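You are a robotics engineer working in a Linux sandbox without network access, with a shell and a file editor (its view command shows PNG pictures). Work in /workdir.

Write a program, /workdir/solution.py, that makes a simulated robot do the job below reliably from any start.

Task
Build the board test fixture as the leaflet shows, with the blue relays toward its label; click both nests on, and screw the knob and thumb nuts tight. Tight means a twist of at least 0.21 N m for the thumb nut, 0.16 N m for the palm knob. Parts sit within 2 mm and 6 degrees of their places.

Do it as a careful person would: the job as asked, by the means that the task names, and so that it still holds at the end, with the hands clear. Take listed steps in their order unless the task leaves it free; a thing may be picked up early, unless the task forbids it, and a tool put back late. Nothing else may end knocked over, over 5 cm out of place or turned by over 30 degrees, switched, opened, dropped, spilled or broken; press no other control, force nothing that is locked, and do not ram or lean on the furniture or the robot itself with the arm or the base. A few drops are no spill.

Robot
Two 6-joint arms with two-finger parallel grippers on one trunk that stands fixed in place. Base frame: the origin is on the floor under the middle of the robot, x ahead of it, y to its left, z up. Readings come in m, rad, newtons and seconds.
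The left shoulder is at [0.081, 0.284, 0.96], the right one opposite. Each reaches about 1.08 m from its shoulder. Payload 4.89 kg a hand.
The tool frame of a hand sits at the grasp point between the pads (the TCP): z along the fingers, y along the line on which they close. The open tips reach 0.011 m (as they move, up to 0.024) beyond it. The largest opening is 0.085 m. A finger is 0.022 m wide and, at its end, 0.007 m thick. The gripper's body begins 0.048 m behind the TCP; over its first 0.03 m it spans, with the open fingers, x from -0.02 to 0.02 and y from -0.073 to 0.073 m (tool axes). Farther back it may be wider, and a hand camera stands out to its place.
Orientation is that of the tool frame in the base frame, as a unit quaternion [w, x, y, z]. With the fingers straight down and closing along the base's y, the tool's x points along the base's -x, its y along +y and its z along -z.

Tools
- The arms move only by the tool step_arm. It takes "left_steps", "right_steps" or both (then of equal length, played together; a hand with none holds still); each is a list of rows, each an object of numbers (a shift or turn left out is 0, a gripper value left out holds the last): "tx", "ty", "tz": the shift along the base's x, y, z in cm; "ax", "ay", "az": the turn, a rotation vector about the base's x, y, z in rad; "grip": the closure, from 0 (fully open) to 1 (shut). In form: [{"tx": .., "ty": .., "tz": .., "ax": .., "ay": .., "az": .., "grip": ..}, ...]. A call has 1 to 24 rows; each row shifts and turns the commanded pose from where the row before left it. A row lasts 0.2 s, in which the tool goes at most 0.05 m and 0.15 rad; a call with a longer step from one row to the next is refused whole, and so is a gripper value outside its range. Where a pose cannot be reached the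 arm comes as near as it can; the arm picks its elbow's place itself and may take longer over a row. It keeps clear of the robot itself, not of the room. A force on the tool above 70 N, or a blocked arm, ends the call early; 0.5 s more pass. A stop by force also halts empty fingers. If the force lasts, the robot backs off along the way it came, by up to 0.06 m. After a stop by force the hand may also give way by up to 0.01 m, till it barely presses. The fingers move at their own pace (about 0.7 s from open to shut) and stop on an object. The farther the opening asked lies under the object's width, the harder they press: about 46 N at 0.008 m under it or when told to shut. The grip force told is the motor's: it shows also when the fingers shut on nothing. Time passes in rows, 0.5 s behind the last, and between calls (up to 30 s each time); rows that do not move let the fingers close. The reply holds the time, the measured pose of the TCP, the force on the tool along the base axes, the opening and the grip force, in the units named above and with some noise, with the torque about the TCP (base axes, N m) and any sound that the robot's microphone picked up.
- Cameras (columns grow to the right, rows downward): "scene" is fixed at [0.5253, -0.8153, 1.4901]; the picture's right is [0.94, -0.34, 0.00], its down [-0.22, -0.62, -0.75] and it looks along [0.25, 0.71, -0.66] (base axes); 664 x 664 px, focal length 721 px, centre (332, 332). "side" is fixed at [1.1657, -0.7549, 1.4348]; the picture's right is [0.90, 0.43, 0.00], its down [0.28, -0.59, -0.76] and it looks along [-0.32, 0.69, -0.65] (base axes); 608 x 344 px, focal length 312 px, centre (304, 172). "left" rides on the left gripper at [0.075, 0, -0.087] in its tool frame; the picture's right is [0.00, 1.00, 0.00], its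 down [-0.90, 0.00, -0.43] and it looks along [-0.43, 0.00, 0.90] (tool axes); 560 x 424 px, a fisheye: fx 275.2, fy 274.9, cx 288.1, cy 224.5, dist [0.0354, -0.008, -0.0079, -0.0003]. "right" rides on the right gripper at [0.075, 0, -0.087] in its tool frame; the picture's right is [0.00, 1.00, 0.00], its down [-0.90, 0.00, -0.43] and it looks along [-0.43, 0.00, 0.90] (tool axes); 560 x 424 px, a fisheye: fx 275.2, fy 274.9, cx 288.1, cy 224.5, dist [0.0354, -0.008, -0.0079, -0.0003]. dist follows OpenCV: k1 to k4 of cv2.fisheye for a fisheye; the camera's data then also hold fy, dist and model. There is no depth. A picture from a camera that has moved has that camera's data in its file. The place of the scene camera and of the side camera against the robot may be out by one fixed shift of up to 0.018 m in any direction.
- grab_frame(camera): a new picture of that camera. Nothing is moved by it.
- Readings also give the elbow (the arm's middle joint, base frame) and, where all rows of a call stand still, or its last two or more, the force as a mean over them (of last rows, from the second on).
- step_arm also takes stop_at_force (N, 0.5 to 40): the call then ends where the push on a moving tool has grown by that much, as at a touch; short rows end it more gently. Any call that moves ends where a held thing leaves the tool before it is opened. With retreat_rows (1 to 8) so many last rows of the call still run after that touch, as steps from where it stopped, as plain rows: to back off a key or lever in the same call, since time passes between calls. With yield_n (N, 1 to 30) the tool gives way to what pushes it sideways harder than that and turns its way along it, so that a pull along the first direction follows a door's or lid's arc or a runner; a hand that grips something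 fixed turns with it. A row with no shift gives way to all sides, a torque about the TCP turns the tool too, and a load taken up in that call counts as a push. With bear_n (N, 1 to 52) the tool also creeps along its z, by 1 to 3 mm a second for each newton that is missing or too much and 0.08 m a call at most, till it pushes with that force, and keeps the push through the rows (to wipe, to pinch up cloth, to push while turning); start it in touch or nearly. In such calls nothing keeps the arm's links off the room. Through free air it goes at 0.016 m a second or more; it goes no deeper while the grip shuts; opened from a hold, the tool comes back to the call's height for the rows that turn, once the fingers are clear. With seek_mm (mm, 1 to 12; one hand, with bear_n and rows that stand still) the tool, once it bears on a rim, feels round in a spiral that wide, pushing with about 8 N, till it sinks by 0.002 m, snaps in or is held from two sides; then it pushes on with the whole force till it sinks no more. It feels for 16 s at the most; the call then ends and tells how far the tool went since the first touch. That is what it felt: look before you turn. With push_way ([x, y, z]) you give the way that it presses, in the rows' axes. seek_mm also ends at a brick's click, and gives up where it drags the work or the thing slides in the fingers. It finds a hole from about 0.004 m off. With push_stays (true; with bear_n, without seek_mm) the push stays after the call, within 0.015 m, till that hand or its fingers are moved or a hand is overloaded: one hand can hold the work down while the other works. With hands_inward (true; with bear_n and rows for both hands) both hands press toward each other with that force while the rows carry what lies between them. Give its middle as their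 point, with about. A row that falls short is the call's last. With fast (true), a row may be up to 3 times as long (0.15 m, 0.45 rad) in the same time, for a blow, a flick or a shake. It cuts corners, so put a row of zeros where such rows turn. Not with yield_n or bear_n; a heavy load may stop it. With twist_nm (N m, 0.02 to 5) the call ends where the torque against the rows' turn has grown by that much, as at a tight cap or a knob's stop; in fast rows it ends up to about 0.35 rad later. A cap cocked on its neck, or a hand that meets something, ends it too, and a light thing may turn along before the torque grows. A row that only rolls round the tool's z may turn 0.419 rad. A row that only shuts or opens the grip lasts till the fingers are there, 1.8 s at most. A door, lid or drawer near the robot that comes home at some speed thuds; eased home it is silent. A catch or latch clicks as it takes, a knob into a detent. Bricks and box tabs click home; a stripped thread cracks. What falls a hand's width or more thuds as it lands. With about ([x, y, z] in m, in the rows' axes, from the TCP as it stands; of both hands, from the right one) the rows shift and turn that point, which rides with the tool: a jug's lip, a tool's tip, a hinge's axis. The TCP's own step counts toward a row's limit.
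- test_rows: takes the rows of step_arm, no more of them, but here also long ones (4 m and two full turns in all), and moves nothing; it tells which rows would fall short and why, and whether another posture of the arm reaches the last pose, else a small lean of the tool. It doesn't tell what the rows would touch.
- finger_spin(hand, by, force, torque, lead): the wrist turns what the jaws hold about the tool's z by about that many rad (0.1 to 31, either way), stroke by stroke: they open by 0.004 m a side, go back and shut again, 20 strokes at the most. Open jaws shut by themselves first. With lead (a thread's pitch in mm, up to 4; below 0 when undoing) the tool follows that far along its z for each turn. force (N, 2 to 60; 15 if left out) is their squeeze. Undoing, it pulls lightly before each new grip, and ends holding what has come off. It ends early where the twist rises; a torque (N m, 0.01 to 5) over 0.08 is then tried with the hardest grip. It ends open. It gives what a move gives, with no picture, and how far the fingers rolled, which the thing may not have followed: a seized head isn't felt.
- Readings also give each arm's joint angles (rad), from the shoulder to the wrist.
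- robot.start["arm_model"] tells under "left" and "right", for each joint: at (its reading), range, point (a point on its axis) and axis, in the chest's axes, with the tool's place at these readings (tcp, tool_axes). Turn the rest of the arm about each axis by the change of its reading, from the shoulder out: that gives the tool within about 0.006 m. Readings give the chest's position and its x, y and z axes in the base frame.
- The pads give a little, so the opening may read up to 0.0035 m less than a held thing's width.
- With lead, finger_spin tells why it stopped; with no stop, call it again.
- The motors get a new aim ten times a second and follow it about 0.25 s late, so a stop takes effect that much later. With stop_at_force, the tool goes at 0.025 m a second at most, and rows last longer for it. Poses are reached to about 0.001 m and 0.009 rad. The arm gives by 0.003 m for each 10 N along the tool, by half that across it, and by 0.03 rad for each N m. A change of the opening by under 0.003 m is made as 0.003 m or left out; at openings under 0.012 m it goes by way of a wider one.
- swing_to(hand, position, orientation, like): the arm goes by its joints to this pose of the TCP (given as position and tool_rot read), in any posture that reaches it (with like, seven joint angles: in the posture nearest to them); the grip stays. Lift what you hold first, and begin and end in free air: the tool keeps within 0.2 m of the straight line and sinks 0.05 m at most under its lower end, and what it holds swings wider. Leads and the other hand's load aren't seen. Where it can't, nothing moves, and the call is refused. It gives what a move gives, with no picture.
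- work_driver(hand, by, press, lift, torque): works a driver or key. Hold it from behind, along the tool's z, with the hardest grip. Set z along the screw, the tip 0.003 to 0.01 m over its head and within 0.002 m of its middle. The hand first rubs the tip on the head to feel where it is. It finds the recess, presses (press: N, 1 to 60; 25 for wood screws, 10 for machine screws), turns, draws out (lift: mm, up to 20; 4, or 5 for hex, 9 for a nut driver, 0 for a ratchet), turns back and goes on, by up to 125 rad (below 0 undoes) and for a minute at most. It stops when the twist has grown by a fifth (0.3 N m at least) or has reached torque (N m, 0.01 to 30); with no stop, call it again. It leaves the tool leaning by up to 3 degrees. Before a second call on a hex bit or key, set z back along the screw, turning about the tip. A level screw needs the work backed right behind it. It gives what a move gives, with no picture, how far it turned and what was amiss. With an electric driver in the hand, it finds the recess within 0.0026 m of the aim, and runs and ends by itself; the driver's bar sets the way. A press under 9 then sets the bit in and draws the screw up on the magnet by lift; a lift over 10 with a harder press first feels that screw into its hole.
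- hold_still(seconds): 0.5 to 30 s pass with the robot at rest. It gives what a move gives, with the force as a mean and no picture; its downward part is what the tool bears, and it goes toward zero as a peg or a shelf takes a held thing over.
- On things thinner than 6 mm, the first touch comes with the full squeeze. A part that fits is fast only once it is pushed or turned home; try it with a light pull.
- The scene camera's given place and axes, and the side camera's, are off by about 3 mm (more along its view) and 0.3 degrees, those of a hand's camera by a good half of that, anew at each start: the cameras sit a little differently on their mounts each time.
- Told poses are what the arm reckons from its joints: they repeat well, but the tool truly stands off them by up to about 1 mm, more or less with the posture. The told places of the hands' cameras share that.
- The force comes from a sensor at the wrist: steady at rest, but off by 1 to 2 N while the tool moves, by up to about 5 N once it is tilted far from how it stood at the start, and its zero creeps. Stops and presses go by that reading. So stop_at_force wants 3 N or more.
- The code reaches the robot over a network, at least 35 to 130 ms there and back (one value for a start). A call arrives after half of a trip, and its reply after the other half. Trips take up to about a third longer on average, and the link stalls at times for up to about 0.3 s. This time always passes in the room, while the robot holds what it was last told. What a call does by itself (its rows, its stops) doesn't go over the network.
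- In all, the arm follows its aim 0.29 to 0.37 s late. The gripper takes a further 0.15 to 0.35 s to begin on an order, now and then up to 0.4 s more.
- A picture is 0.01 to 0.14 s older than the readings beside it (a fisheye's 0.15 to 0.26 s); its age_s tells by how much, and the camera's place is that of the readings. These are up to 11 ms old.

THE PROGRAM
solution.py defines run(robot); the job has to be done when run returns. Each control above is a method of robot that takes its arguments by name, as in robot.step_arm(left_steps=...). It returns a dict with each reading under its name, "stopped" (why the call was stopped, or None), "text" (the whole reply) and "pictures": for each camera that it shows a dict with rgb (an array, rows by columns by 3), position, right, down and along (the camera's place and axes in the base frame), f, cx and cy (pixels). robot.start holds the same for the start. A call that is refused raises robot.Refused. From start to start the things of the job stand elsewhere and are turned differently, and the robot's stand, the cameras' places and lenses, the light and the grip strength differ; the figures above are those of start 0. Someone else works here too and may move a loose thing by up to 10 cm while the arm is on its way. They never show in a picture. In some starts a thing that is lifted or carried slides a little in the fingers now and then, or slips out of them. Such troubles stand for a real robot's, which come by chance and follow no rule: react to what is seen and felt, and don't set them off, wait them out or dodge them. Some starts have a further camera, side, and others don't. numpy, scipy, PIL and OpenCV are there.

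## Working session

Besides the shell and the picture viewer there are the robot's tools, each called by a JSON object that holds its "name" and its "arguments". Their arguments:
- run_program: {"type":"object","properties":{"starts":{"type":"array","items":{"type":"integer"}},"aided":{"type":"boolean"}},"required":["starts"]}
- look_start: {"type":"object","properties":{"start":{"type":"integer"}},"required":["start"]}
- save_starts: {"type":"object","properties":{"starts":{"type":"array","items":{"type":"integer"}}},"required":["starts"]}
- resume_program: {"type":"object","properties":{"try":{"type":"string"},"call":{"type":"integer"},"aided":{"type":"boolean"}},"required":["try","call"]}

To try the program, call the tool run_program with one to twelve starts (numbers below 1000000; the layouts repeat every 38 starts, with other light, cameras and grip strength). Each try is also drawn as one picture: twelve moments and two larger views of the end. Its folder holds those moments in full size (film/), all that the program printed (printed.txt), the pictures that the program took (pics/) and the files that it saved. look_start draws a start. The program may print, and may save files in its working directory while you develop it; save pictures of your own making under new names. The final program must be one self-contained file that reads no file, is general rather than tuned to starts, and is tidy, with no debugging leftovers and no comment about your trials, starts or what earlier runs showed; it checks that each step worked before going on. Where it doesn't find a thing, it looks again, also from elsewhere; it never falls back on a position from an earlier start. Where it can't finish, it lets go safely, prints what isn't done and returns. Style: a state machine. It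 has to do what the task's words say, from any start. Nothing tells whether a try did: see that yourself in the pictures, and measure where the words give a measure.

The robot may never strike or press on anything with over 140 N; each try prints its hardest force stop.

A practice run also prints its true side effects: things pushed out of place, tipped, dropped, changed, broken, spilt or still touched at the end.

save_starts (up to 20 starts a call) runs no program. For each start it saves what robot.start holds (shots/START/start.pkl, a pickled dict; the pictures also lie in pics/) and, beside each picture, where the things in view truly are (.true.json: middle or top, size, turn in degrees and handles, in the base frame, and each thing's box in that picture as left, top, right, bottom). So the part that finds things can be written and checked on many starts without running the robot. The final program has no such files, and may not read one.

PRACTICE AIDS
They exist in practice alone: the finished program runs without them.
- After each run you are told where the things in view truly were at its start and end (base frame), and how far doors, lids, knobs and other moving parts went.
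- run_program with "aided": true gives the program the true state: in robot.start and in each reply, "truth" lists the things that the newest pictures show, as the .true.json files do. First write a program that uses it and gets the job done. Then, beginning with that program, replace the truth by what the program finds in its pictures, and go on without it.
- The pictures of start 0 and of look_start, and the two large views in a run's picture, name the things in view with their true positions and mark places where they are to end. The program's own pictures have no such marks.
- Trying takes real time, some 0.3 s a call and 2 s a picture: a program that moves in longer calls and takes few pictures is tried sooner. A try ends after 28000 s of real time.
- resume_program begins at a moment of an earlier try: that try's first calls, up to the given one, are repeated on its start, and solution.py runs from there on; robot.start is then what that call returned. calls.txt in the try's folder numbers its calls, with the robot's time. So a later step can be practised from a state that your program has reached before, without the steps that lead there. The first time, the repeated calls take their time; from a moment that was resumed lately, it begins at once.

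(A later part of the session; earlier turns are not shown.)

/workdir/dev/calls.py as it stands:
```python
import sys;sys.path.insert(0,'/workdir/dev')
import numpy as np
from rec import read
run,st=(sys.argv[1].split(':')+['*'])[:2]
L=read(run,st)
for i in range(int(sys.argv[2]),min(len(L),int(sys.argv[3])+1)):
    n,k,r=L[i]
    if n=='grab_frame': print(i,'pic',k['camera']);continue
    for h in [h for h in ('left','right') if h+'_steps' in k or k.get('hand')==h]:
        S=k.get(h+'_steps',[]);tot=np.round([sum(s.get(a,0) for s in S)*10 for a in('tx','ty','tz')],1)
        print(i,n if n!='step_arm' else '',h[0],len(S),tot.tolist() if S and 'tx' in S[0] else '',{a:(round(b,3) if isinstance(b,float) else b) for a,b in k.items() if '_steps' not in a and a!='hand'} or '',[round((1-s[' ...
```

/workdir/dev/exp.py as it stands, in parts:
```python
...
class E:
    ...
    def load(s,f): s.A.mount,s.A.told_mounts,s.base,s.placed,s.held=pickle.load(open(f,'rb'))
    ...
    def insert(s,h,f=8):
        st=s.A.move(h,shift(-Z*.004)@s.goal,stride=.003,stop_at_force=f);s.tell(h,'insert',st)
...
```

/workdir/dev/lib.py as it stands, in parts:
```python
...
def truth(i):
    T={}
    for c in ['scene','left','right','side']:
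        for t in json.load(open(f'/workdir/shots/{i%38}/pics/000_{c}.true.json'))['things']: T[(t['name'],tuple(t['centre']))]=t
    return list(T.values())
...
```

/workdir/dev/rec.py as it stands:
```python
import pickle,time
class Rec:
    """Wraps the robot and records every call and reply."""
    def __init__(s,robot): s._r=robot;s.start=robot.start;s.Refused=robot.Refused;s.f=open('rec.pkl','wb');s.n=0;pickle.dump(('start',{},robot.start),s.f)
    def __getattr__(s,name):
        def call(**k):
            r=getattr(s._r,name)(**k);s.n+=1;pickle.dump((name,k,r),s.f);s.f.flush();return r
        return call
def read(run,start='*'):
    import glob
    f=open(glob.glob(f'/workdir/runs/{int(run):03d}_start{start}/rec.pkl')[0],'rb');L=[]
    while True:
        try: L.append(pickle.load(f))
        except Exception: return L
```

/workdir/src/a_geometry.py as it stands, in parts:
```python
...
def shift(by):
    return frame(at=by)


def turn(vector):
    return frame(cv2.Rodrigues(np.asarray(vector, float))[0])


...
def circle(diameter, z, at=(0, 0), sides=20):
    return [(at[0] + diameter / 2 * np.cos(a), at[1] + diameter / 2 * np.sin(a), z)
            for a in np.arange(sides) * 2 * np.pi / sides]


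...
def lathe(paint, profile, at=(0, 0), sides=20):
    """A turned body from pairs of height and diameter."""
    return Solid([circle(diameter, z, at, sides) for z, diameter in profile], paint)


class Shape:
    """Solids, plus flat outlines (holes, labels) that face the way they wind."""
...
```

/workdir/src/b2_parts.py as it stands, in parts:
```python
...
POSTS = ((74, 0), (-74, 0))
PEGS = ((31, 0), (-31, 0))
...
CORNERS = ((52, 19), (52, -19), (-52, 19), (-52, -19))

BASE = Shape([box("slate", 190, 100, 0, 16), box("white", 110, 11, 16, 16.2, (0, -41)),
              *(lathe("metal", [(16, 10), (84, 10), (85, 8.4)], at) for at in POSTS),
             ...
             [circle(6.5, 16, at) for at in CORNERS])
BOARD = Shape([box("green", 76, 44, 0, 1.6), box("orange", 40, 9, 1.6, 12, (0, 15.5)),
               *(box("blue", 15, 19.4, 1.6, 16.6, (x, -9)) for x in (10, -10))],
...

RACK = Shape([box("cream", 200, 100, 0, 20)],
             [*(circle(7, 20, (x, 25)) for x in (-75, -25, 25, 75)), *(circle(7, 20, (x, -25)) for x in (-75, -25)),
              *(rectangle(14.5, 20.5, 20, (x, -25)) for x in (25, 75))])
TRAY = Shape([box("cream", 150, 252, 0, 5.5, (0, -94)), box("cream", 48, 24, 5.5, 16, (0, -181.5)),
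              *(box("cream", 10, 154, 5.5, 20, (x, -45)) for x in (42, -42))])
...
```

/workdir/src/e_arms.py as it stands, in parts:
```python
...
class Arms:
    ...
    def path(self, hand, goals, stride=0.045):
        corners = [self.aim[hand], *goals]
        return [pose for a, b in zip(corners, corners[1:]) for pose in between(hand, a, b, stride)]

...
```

View /workdir/v/a.png

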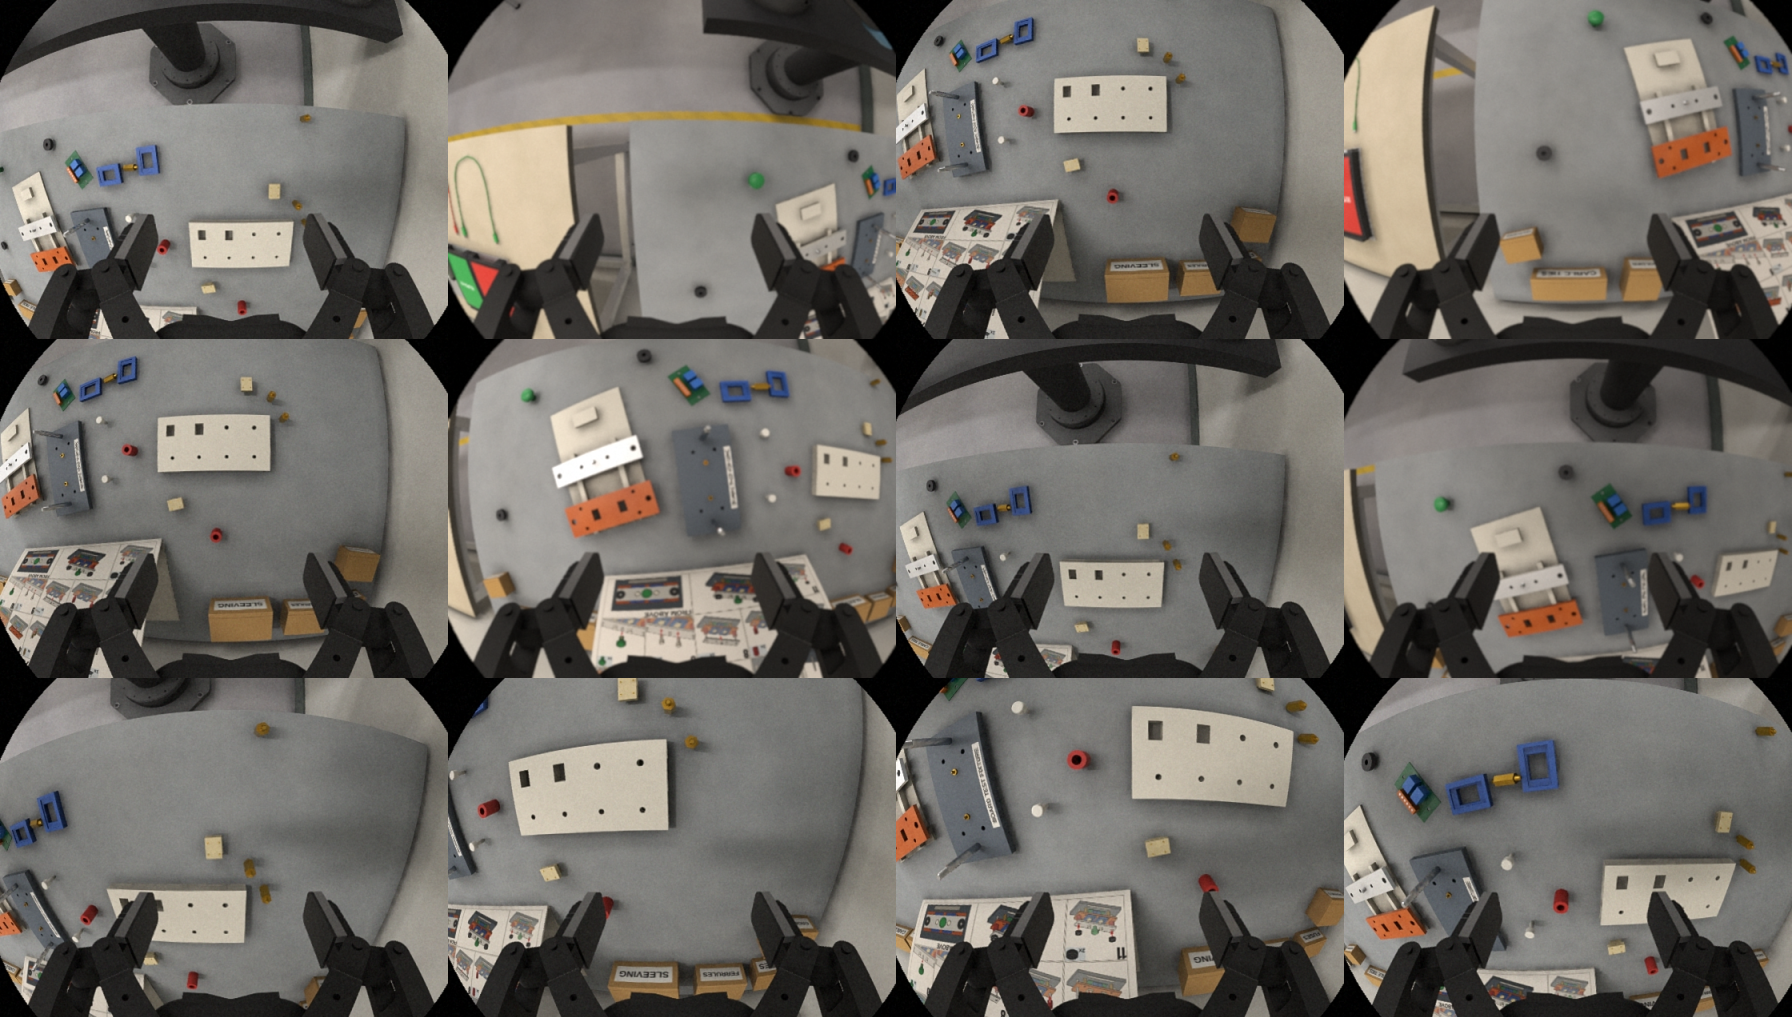

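```bash
cd /workdir && python3 - <<'E'
import re
s=open('src/b2_parts.py').read()
a=s.index('BASE = Shape');b=s.index('BOARD = Shape')
s=s[:a]+'''BASE = Shape([box("slate", 190, 100, 3, 17), box("white", 110, 11, 17, 17.2, (0, -41)),
              *(lathe("metal", [(17, 10), (84, 10), (85, 8.4)], at) for at in POSTS),
              *(lathe("metal", [(85, 7.4), (103, 7.4)], at) for at in POSTS),
              *(lathe("brass", [(17, 8), (20, 8)], at) for at in PEGS),
              *(lathe("brass", [(20, 4), (26, 3)], at, 8) for at in PEGS)],
             [circle(6.5, 17, at) for at in CORNERS])
'''+s[b:]
a=s.index('RACK = Shape');b=s.index('TRAY = Shape')
s=s[:a]+'RACK = Shape([box("cream", 200, 100, 0, 19)])\n'+s[b:]
open('src/b2_parts.py','w').write(s)
E
cat > /tmp/a.py <<'E'
import sys;sys.path.insert(0,'/workdir/dev')
from lib import *
for s in range(38):
    st=pickle.load(open(f'/workdir/shots/{s}/start.pkl','rb'))
    T=truth(s);b=[t for t in T if t['name']=='fixture base'][0]
    print(s,np.round(st['left_position'],2),np.round(st['right_position'],2),b['centre'][:2],b['yaw'],[(t['name'].split()[1],t['tilt'],t['foot_top_z'][0]) for t in T if (t['tilt']>2 or t['foot_top_z'][0]>.741) and 'plate' not in t['name']])
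print(st.keys())
E
python3 /tmp/a.py
```

```text
0 [0.56 0.36 1.06] [ 0.55 -0.11  1.04] [0.787, -0.049] -16.0 [('pillar', 0, 0.751)]
1 [0.6  0.41 1.05] [ 0.61 -0.07  1.  ] [0.657, -0.067] 33.0 [('pillar', 0, 0.748), ('pillar', 90, 0.74)]
2 [0.56 0.24 1.05] [ 0.54 -0.14  1.  ] [0.758, -0.072] -109.0 [('board', 7, 0.74), ('pillar', 65, 0.737)]
3 [0.5  0.34 1.06] [ 0.55 -0.09  1.  ] [0.564, -0.071] -55.0 [('pillar', 0, 0.748), ('pillar', 90, 0.737)]
4 [0.59 0.39 1.09] [ 0.55 -0.12  1.06] [0.837, -0.032] 80.0 [('pillar', 0, 0.751)]
5 [0.49 0.27 1.07] [ 0.6  -0.14  1.05] [0.721, -0.079] -168.0 [('board', 6, 0.74), ('pillar', 0, 0.751)]
6 [0.59 0.37 1.09] [ 0.55 -0.11  1.01] [0.81, -0.101] -89.0 []
7 [0.62 0.24 1.08] [ 0.65 -0.26  1.04] [0.837, -0.09] 105.0 [('board', 17, 0.74), ('nut', 17, 0.737)]
8 [0.59 0.47 0.99] [ 0.55 -0.08  0.99] [0.643, 0.039] 33.0 []
9 [0.5  0.26 1.07] [ 0.53 -0.18  1.09] [0.68, -0.14] -178.0 []
10 [0.66 0.35 1.02] [ 0.62 -0.11  1.01] [0.543, -0.002] 48.0 [('board', 22, 0.746)]
11 [0.43 0.36 1.02] [ 0.56 -0.03  1.02] [0.796, 0.081] -1.0 []
12 [0.48 0.38 1.06] [ 0.56 -0.07  1.07] [0.729, 0.017] 85.0 []
13 [0.67 0.34 1.01] [ 0.57 -0.19  1.01] [0.641, -0.074] 179.0 []
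14 [0.57 0.31 1.  ] [ 0.55 -0.09  1.03] [0.634, -0.099] -172.0 [('pillar', 75, 0.735)]
15 [0.52 0.42 1.05] [ 0.56 -0.03  1.05] [0.737, 0.089] -174.0 []
16 [0.51 0.33 1.03] [ 0.53 -0.19  1.07] [0.659, -0.088] 93.0 [('pillar', 8, 0.75)]
17 [0.48 0.29 1.11] [ 0.62 -0.15  1.07] [0.575, -0.05] -90.0 [('pillar', 23, 0.742)]
18 [0.53 0.39 1.05] [ 0.6  -0.14  1.  ] [0.779, -0.069] -166.0 [('board', 11, 0.744)]
19 [0.71 0.37 1.03] [ 0.54 -0.14  1.01] [0.735, -0.046] -116.0 []
20 [0.56 0.06 1.07] [ 0.53 -0.34  1.  ] [0.617, -0.394] 61.0 [('board', 16, 0.74), ('nut', 16, 0.737)]
21 [0.63 0.19 1.07] [ 0.61 -0.33  1.04] [0.665, -0.259] -64.0 [('pillar', 0, 0.751)]
22 [0.65 0.33 1.06] [ 0.69 -0.28  0.99] [0.806, -0.06] 140.0 []
23 [0.58 0.15 1.03] [ 0.56 -0.45  1.  ] [0.599, -0.299] -97.0 [('pillar', 0, 0.751)]
24 [0.54 0.42 1.08] [ 0.56 -0.04  1.03] [0.69, 0.081] 9.0 [('pillar', 90, 0.74)]
25 [0.51 0.23 1.11] [ 0.56 -0.21  1.06] [0.875, -0.05] -90.0 []
26 [0.46 0.33 1.02] [ 0.53 -0.17  1.01] [0.713, -0.096] 147.0 []
27 [0.41 0.38 1.05] [ 0.55 -0.12  1.03] [0.624, -0.06] -175.0 []
28 [0.51 0.31 0.99] [ 0.53 -0.17  1.09] [0.777, -0.044] 3.0 [('board', 14, 0.74)]
29 [0.63 0.32 1.06] [ 0.62 -0.15  0.99] [0.74, -0.033] -154.0 []
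30 [0.54 0.38 1.08] [ 0.56 -0.06  1.  ] [0.605, -0.032] 178.0 []
31 [0.62 0.37 1.01] [ 0.68 -0.22  1.01] [0.851, -0.099] 103.0 []
32 [0.47 0.38 1.12] [ 0.55 -0.11  1.11] [0.725, 0.05] -90.0 [('board', 6, 0.74)]
33 [0.49 0.33 1.04] [ 0.63 -0.17  1.04] [0.62, -0.052] -108.0 []
34 [0.55 0.29 1.08] [ 0.58 -0.18  1.07] [0.79, -0.017] -57.0 [('pillar', 0, 0.751)]
35 [0.5  0.38 1.03] [ 0.62 -0.1   1.  ] [0.857, 0.039] 28.0 [('board', 6, 0.74), ('pillar', 90, 0.74)]
36 [0.69 0.4  1.04] [ 0.63 -0.25  1.  ] [0.783, -0.037] 103.0 [('pillar', 0, 0.751)]
37 [0.59 0.36 1.09] [ 0.55 -0.11  1.03] [0.451, -0.007] -171.0 []
dict_keys(['stopped', 'text', 'time', 'left_position', 'left_tool_rot', 'left_wrist_force', 'left_wrist_torque', 'left_gripper_width', 'left_grasp_force', 'left_joint angles', 'left_elbow', 'right_position', 'right_tool_rot', 'right_wrist_force', 'right_wrist_torque', 'right_gripper_width', 'right_grasp_force', 'right_joint angles', 'right_elbow', 'chest position', 'chest axes', 'pictures', 'arm_model'])
```

```bash
cd /workdir && cat > src/b3_kinds.py <<'E'


# ---------------------------------------------------------------- what is known of each kind of thing

ROUND = 24


@dataclass(eq=False)
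class Grip:
    """Two opposite faces of a part in mm: the middle between them, their axis and distance, breadth and height."""
    middle: tuple
    axis: np.ndarray
    width: float
    face: tuple

    def face_points(self):
        steps = itertools.product(*(np.linspace(-extent / 2, extent / 2, 9) for extent in self.face))
        return (self.middle + np.array(list(steps)) @ [np.cross(self.axis, Z), Z]) * MM


@dataclass(eq=False)
class Kind:
    """Seats are in the base's axes; a part meets its seat lead_in above it and may slide the last drop (all mm)."""
    name: str
    shape: Shape
    paints: tuple
    symmetry: int
    places: tuple = ((0, 0),)
    level: float = 0
    lead_in: float = 0
    drop: float = 0
    grips: tuple = ()
    reversible: bool = False
    clicks: bool = False
    twist: float = 0

    def seats(self):
        return [shift(np.array([*place, self.level]) * MM) for place in self.places]

    def spins(self):
        return [turn(Z * 2 * np.pi * k / self.symmetry) for k in range(self.symmetry)]

    def attitudes(self):
        """The ways in which such a thing may lie, upright ones first."""
        if not self.grips:
            tips = [0 * X]
        elif self.symmetry == ROUND:
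            tips = [Y * angle for angle in (0, 25, 60, 90, 110, 180)[:4 if self.reversible else 6]]
        else:
            tips = [0 * X, 180 * X, 90 * X, 90 * Y, -90 * X, -90 * Y][:6 if self.symmetry == 1 else 4]
        return [turn(Z * yaw * DEG) @ turn(tip * DEG) for tip in tips
                for yaw in range(0, 360 if tip.sum() % 180 else 360 // self.symmetry, 15)]


FIXTURE = Kind("base", BASE, ("slate", "white"), 1)
PARTS_RACK = Kind("rack", RACK, ("cream",), 2)
PLATE_TRAY = Kind("tray", TRAY, ("cream",), 1)
STEPS = (
    Kind("relay board", BOARD, ("green", "blue", "orange"), 1, level=20, lead_in=7, drop=1,
         grips=(Grip((0, -8, 11), X, 35, (14, 11)), Grip((0, 0.65, 8), Y, 38.7, (16, 8)))),
    Kind("pillar", PILLAR, ("brass",), ROUND, CORNERS, level=10, lead_in=7, drop=1, reversible=True,
         grips=(Grip((0, 0, 26), Y, 13, (2, 14)),)),
    Kind("probe plate", PROBE_PLATE, ("orange",), 2, level=43, lead_in=60, drop=1,
         grips=tuple(Grip((x, 0, 4), Y, 58, (16, 8)) for x in (0, 20, -20))),
    Kind("probe block", BLOCK, ("beige",), 2, WINDOWS, level=41, lead_in=10, drop=3,
         grips=(Grip((0, 0, 14), X, 20, (12, 6)), Grip((0, 0, 14), Y, 28, (12, 6)))),
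    Kind("nest", NEST, ("blue",), 2, WINDOWS, level=51.3, lead_in=8, clicks=True,
         grips=(Grip((0, 0, 6), Y, 54, (14, 9)), Grip((0, 0, 6), X, 40, (14, 9)))),
    Kind("sleeve", SLEEVE, ("red",), ROUND, POSTS, level=51, lead_in=52, drop=10, reversible=True,
         grips=(Grip((0, 0, 22), Y, 20, (2, 16)),)),
    Kind("press plate", PRESS_PLATE, ("white",), 2, level=81, lead_in=22, drop=3,
         grips=tuple(Grip((x, 0, 4), Y, 40, (16, 8)) for x in (0, 20, -20))),
    Kind("presser pin", PIN, ("white",), ROUND, WINDOWS, level=67, lead_in=22, drop=10,
         grips=(Grip((0, 0, 27), Y, 14, (2, 8)),)),
    Kind("palm knob", KNOB, ("green",), ROUND, level=89, lead_in=11, twist=0.16,
         grips=(Grip((0, 0, 24), Y, 29.5, (4, 9)),)),
    Kind("thumb nut", NUT, ("black",), ROUND, POSTS, level=89, lead_in=14, twist=0.21,
         grips=(Grip((0, 0, 10), Y, 27.5, (4, 9)),)),
)
KINDS = {kind.shape: kind for kind in sorted((FIXTURE, PARTS_RACK, PLATE_TRAY, *STEPS),
                                             key=lambda kind: (kind.paints[0] in ("cream", "white", "black"),
                                                               -kind.shape.radius))}
E
python3 dev/calls.py 12 1 60 | cut -c1-260; ls runs/012_start0 | head
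```

```text
1  r 16  {'twist_nm': 0.1, 'bear_n': 4}  550.0 [0.7869, -0.0492, 0.8755] w 0.0288 36.3 [-1.4, 0.4, 4.8] [-0.23, -0.19, 0.0]  
2  r 1   [37.5] 551.8 [0.7868, -0.0492, 0.8755] w 0.0376 0.0 [0.3, 0.6, -0.6] [-0.08, 0.02, -0.03]  
3  r 15    555.5 [0.7877, -0.0497, 0.8734] w 0.0376 0.1 [0.6, 0.7, -0.6] [-0.1, 0.07, -0.01]  
4  r 1   [21.5] 557.1 [0.7876, -0.0498, 0.8735] w 0.0291 36.2 [1.3, 2.1, -0.1] [0.05, -0.05, -0.02]  
5  r 24  {'twist_nm': 0.1, 'bear_n': 4}  562.8 [0.787, -0.0497, 0.8727] w 0.0291 36.2 [-1.8, 1.1, 2.6] [-0.08, -0.04, 0.01]  
6  r 15  {'twist_nm': 0.1, 'bear_n': 4}  566.6 [0.7875, -0.0496, 0.8722] w 0.0291 36.3 [-0.9, 0.9, 3.3] [-0.04, -0.1, 0.0]  
7  r 1   [37.5] 567.9 [0.7875, -0.0498, 0.87] w 0.0376 0.1 [-0.4, 0.4, -0.3] [-0.06, -0.08, -0.02]  
8  r 15    571.8 [0.7876, -0.0499, 0.8703] w 0.0376 0.1 [-0.1, 0.7, -1.0] [-0.1, -0.04, -0.04]  
9  r 1   [21.5] 573.3 [0.7876, -0.0498, 0.8704] w 0.0296 36.0 [0.0, 0.7, -1.1] [-0.09, -0.03, -0.03]  
10  r 24  {'twist_nm': 0.1, 'bear_n': 4}  581.2 [0.7869, -0.0493, 0.8696] w 0.0296 36.4 [-1.6, 1.4, 5.1] [-0.25, 0.02, 0.0]  
11  r 15  {'twist_nm': 0.1, 'bear_n': 4}  585.0 [0.7874, -0.0494, 0.8689] w 0.0296 36.1 [-1.1, 0.9, 3.3] [-0.2, 0.05, -0.01]  
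12  r 1   [37.5] 586.3 [0.7876, -0.0496, 0.8672] w 0.0381 0.1 [-0.9, 0.7, 0.4] [-0.11, -0.14, -0.02]  
13  r 15    590.1 [0.7876, -0.0499, 0.8671] w 0.0381 0.0 [-0.6, 0.4, -0.1] [-0.07, -0.11, -0.03]  
14  r 1   [21.5] 591.6 [0.7876, -0.0498, 0.8672] w 0.0296 36.1 [-0.3, 0.8, -0.6] [-0.11, -0.05, -0.03]  
15  r 24  {'twist_nm': 0.1, 'bear_n': 4}  599.2 [0.7869, -0.0494, 0.8662] w 0.0296 35.7 [-0.2, 0.6, 3.2] [-0.05, -0.05, 0.01]  
16  r 15  {'twist_nm': 0.1, 'bear_n': 4}  602.9 [0.7874, -0.0494, 0.8657] w 0.0296 36.4 [-1.6, -0.3, 4.7] [-0.05, 0.01, 0.0]  
17  r 1   [37.5] 604.7 [0.7874, -0.0494, 0.8658] w 0.0381 0.1 [-0.5, 0.0, -0.7] [0.01, -0.1, -0.02]  
18  r 15    608.5 [0.7876, -0.0496, 0.8631] w 0.0381 0.0 [0.0, 0.9, -0.9] [-0.12, -0.04, -0.02]  
19  r 1   [21.5] 610.0 [0.7876, -0.0496, 0.8633] w 0.0296 36.6 [-0.2, 0.9, -1.2] [-0.13, -0.05, -0.03]  
20  r 24  {'twist_nm': 0.1, 'bear_n': 4}  617.6 [0.787, -0.0495, 0.8629] w 0.0296 36.3 [-0.5, 0.5, 5.3] [-0.09, -0.02, 0.02]  
21  r 15  {'twist_nm': 0.1, 'bear_n': 4}  621.0 [0.7875, -0.0494, 0.8626] w 0.0296 36.1 [0.0, 2.1, -0.6] [-0.14, -0.06, -0.06] stopped in row 15 (right hand): the torque grew by the amount asked; the co 
22  r 3    622.3 [0.7875, -0.0494, 0.8626] w 0.0296 36.3 [-0.8, 0.1, -1.2] [0.0, -0.15, 0.01]  
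23  r 3    623.7 [0.7875, -0.0494, 0.8626] w 0.0296 36.2 [-0.2, 0.3, -0.4] [-0.04, -0.06, 0.0]  
24  r 3    625.0 [0.7875, -0.0494, 0.8626] w 0.0296 36.1 [-0.1, 0.2, -0.9] [-0.02, -0.05, 0.01]  
25  r 3    626.4 [0.7875, -0.0491, 0.8625] w 0.0296 36.1 [-0.7, 1.1, -0.3] [-0.11, -0.14, 0.03]  
26  r 3    627.7 [0.7875, -0.0491, 0.8625] w 0.0296 36.0 [-1.0, 0.9, 0.1] [-0.13, -0.17, 0.12]  
27  r 3    629.1 [0.7875, -0.0491, 0.8625] w 0.0296 36.2 [-0.3, 0.3, -1.0] [-0.05, -0.08, 0.1]  
28  r 3    630.4 [0.7875, -0.0491, 0.8624] w 0.0296 35.6 [0.0, 0.2, -1.2] [-0.04, -0.02, 0.08]  
29  r 3    631.8 [0.7876, -0.0491, 0.8624] w 0.0296 36.3 [0.1, 0.2, -1.3] [-0.01, 0.01, 0.02]  
30  r 1   [35.5] 633.1 [0.7876, -0.0491, 0.8624] w 0.036 0.1 [0.0, 0.4, -0.9] [-0.06, -0.01, -0.01]  
31  r 5 [0.0, 0.0, 30.0]   634.9 [0.7875, -0.0491, 0.8923] w 0.036 0.1 [0.3, 0.2, -1.5] [-0.02, 0.02, -0.02]  
32 pic right
33  r 2 [0.0, 0.0, 37.7]   636.4 [0.7876, -0.0493, 0.9303] w 0.036 0.0 [-0.2, 0.6, -2.0] [-0.09, -0.06, -0.03]  
34  r 1   [85.2] 638.2 [0.7876, -0.0493, 0.9303] w 0.0851 0.1 [-0.3, 0.6, -1.8] [-0.08, -0.08, -0.03]  
35  r 22 [-33.6, -346.8, -93.7]   643.3 [0.7536, -0.3973, 0.8363] w 0.0851 0.1 [-1.1, 1.4, -0.6] [-0.2, -0.18, -0.01]  
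36 pic right
37  r 3 [-2.2, -60.3, -29.9]   645.0 [0.7509, -0.4568, 0.8067] w 0.0851 0.0 [-0.2, 1.2, -0.1] [-0.15, -0.05, -0.02]  
38 pic right
39  r 2 [-0.1, 30.2, -4.0]   646.4 [0.7512, -0.4274, 0.8027] w 0.0851 0.0 [0.0, 0.9, -0.9] [-0.12, -0.04, -0.02]  
40 pic right
41  r 1   [43.5] 648.3 [0.7511, -0.4274, 0.8028] w 0.0432 0.0 [0.0, 1.2, -0.8] [-0.17, -0.04, -0.02]  
42  r 5 [-0.1, 0.6, -34.9] {'stop_at_force': 6}  650.7 [0.7508, -0.4259, 0.7676] w 0.0432 0.1 [-0.3, 0.4, -1.3] [-0.05, -0.07, 0.0]  
43  r 1   [19.5] 652.2 [0.7508, -0.4259, 0.7676] w 0.0275 36.4 [-0.4, 0.5, -1.3] [-0.07, -0.09, 0.0]  
44  r 4 [0.0, 0.0, 20.0]   653.8 [0.7511, -0.4261, 0.7879] w 0.0275 36.1 [0.1, 0.4, -1.0] [-0.05, -0.03, -0.03]  
45  r 5 [0.0, 0.0, 142.2]   655.5 [0.7506, -0.4262, 0.93] w 0.0275 35.8 [-0.4, 0.4, -1.8] [-0.07, -0.09, -0.03]  
46 pic right
47  r 11 [-34.9, 396.7, -43.8]   658.8 [0.7161, -0.0287, 0.8868] w 0.0275 35.9 [0.2, 0.6, -0.8] [-0.07, -0.02, -0.01]  
48 pic right
49  r 2 [-0.5, 0.4, -11.7]   660.4 [0.7152, -0.0289, 0.8747] w 0.0275 35.9 [-0.5, 0.1, -1.2] [-0.01, -0.1, -0.03]  
50 pic right
51  r 2 [0.1, -0.1, -1.6]   661.9 [0.7151, -0.0288, 0.8737] w 0.0275 35.6 [-0.5, -0.5, -1.2] [0.07, -0.09, -0.01]  
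52  r 8 [0.2, -0.0, -20.8] {'stop_at_force': 4}  663.6 [0.7152, -0.0292, 0.8639] w 0.0275 35.9 [-0.2, 0.6, -1.0] [-0.08, -0.07, 0.0] stopped in row 5 (right hand): the force on the tool changed by as much as  
53  r 15  {'twist_nm': 0.1, 'bear_n': 4}  667.7 [0.716, -0.0291, 0.8635] w 0.0272 35.6 [1.4, 0.0, 3.3] [-0.25, -0.07, 0.02]  
54  r 1   [35.5] 669.5 [0.716, -0.0291, 0.8635] w 0.0352 0.0 [-0.7, 1.6, -0.7] [-0.23, -0.13, 0.0]  
55  r 14    673.0 [0.7153, -0.0285, 0.8606] w 0.0352 0.1 [-0.8, 0.9, -0.6] [-0.12, -0.13, -0.03]  
56  r 1   [19.5] 674.8 [0.7154, -0.0296, 0.8609] w 0.028 40.7 [-1.5, -2.7, -0.2] [-0.03, -0.04, -0.03]  
57  r 24  {'twist_nm': 0.1, 'bear_n': 4}  681.5 [0.7156, -0.0293, 0.8602] w 0.028 40.2 [-2.6, -0.2, 5.5] [-0.09, -0.07, 0.0]  
58  r 14  {'twist_nm': 0.1, 'bear_n': 4}  685.3 [0.7155, -0.0295, 0.8598] w 0.0275 40.8 [-2.9, -3.2, 2.5] [-0.02, -0.02, 0.0]  
59  r 1   [35.5] 687.5 [0.7155, -0.0295, 0.8598] w 0.0355 0.0 [-0.3, 0.5, -1.1] [-0.08, -0.06, -0.03]  
60  r 14    691.1 [0.7155, -0.0286, 0.8574] w 0.0355 0.1 [-0.3, 0.9, -0.7] [-0.13, -0.07, -0.01]  
calls.txt
film
film.png
pics
printed.txt
rec.pkl
solution.py
```

```bash
cd /workdir && cat > /tmp/a.py <<'E'
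import sys;sys.path.insert(0,'/workdir/dev')
from lib import *
from rec import read
for run in (12,13,14):
    L=read(run);print('run',run,len(L));out=[]
    for i,(n,k,r) in enumerate(L):
        if n in('grab_frame','start'): continue
        S=k.get('right_steps',[]);az=sum(s.get('az',0) for s in S)
        if n=='finger_spin' or (az<-.01 and r['right_grasp_force']>10 and abs(sum(s.get('tx',0) for s in S))<.5):
            out.append(f"{i}:{'spin%s/%s'%(r.get('fingers rolled'),k.get('torque')) if n=='finger_spin' else round(-az,2)} z{(r['right_position'][2]-.8)*1e3:.1f} T{r['right_wrist_torque'][2]} w{r['right_gripper_width']*1e3:.1f}{'!' if r['stopped'] else ''}")
    print(' | '.join(out[-30:] if run==12 else out))
E
python3 /tmp/a.py
```

```text
run 12 85
10:3.59 z69.6 T0.0 w29.6 | 11:2.24 z68.9 T-0.01 w29.6 | 15:3.59 z66.2 T0.01 w29.6 | 16:2.24 z65.7 T0.0 w29.6 | 20:3.59 z62.9 T0.02 w29.6 | 21:2.24 z62.6 T-0.06 w29.6! | 22:0.05 z62.6 T0.01 w29.6 | 23:0.05 z62.6 T0.0 w29.6 | 24:0.05 z62.6 T0.01 w29.6 | 25:0.05 z62.5 T0.03 w29.6 | 26:0.05 z62.5 T0.12 w29.6 | 27:0.05 z62.5 T0.1 w29.6 | 28:0.05 z62.4 T0.08 w29.6 | 29:0.05 z62.4 T0.02 w29.6 | 53:2.17 z63.5 T0.02 w27.2 | 57:3.57 z60.2 T0.0 w28.0 | 58:2.09 z59.8 T0.0 w27.5 | 62:3.57 z56.7 T0.01 w27.5 | 63:2.09 z56.3 T0.0 w27.5 | 67:3.57 z53.5 T0.01 w26.9 | 68:2.09 z52.7 T0.01 w25.9 | 72:3.59 z52.7 T-0.18 w25.9! | 73:0.05 z52.7 T0.06 w25.9 | 74:0.05 z52.7 T0.11 w25.9 | 75:0.05 z52.6 T0.08 w25.9 | 76:0.05 z52.6 T0.09 w25.9 | 77:0.05 z52.6 T0.07 w25.9 | 78:0.05 z52.6 T0.08 w25.9 | 79:0.05 z52.6 T0.08 w25.9 | 80:0.05 z52.6 T0.07 w25.9
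run 13 66
2:spin12.566/0.3 z74.9 T-0.04 w42.9 | 4:spin12.566/0.3 z75.2 T-0.01 w42.9 | 6:spin12.392/0.3 z75.2 T-0.02 w43.2! | 10:0.04 z75.1 T0.28 w30.1 | 11:0.04 z75.0 T0.53 w30.1 | 12:0.04 z75.0 T0.55 w30.1 | 13:0.04 z75.1 T0.49 w30.1 | 14:0.04 z75.1 T0.44 w30.1 | 15:0.04 z75.1 T0.37 w29.6 | 16:0.04 z75.1 T0.32 w29.6 | 17:0.04 z75.1 T0.36 w29.1 | 18:0.04 z75.1 T0.53 w29.1 | 19:0.04 z75.1 T0.74 w29.1 | 44:spin12.566/0.3 z61.1 T-0.02 w40.8 | 46:spin12.566/0.3 z59.2 T-0.03 w38.7 | 48:spin13.212/0.3 z58.2 T-0.02 w38.7! | 52:0.04 z58.4 T0.14 w25.9 | 53:0.04 z58.4 T0.18 w25.9 | 54:0.04 z58.4 T0.17 w25.9 | 55:0.04 z58.4 T0.18 w25.9 | 56:0.04 z58.4 T0.16 w25.9 | 57:0.04 z58.4 T0.19 w25.9 | 58:0.04 z58.4 T0.21 w25.9 | 59:0.04 z58.4 T0.18 w25.9 | 60:0.04 z58.4 T0.19 w25.9 | 61:0.04 z58.4 T0.19 w25.9
run 14 16
3:0.04 z58.2 T0.16 w26.4 | 4:0.04 z58.2 T0.18 w26.4 | 5:0.04 z58.2 T0.2 w26.4 | 6:0.3 z57.8 T0.25 w26.4 | 7:0.3 z57.7 T0.39 w26.4 | 8:0.3 z57.6 T0.36 w26.4 | 9:0.3 z57.9 T0.47 w26.4 | 10:0.3 z57.5 T0.53 w27.2 | 11:0.3 z57.5 T0.39 w28.0 | 12:0.3 z57.7 T0.13 w27.5 | 13:0.3 z57.6 T0.44 w25.9 | 14:0.3 z57.5 T0.55 w26.4
```

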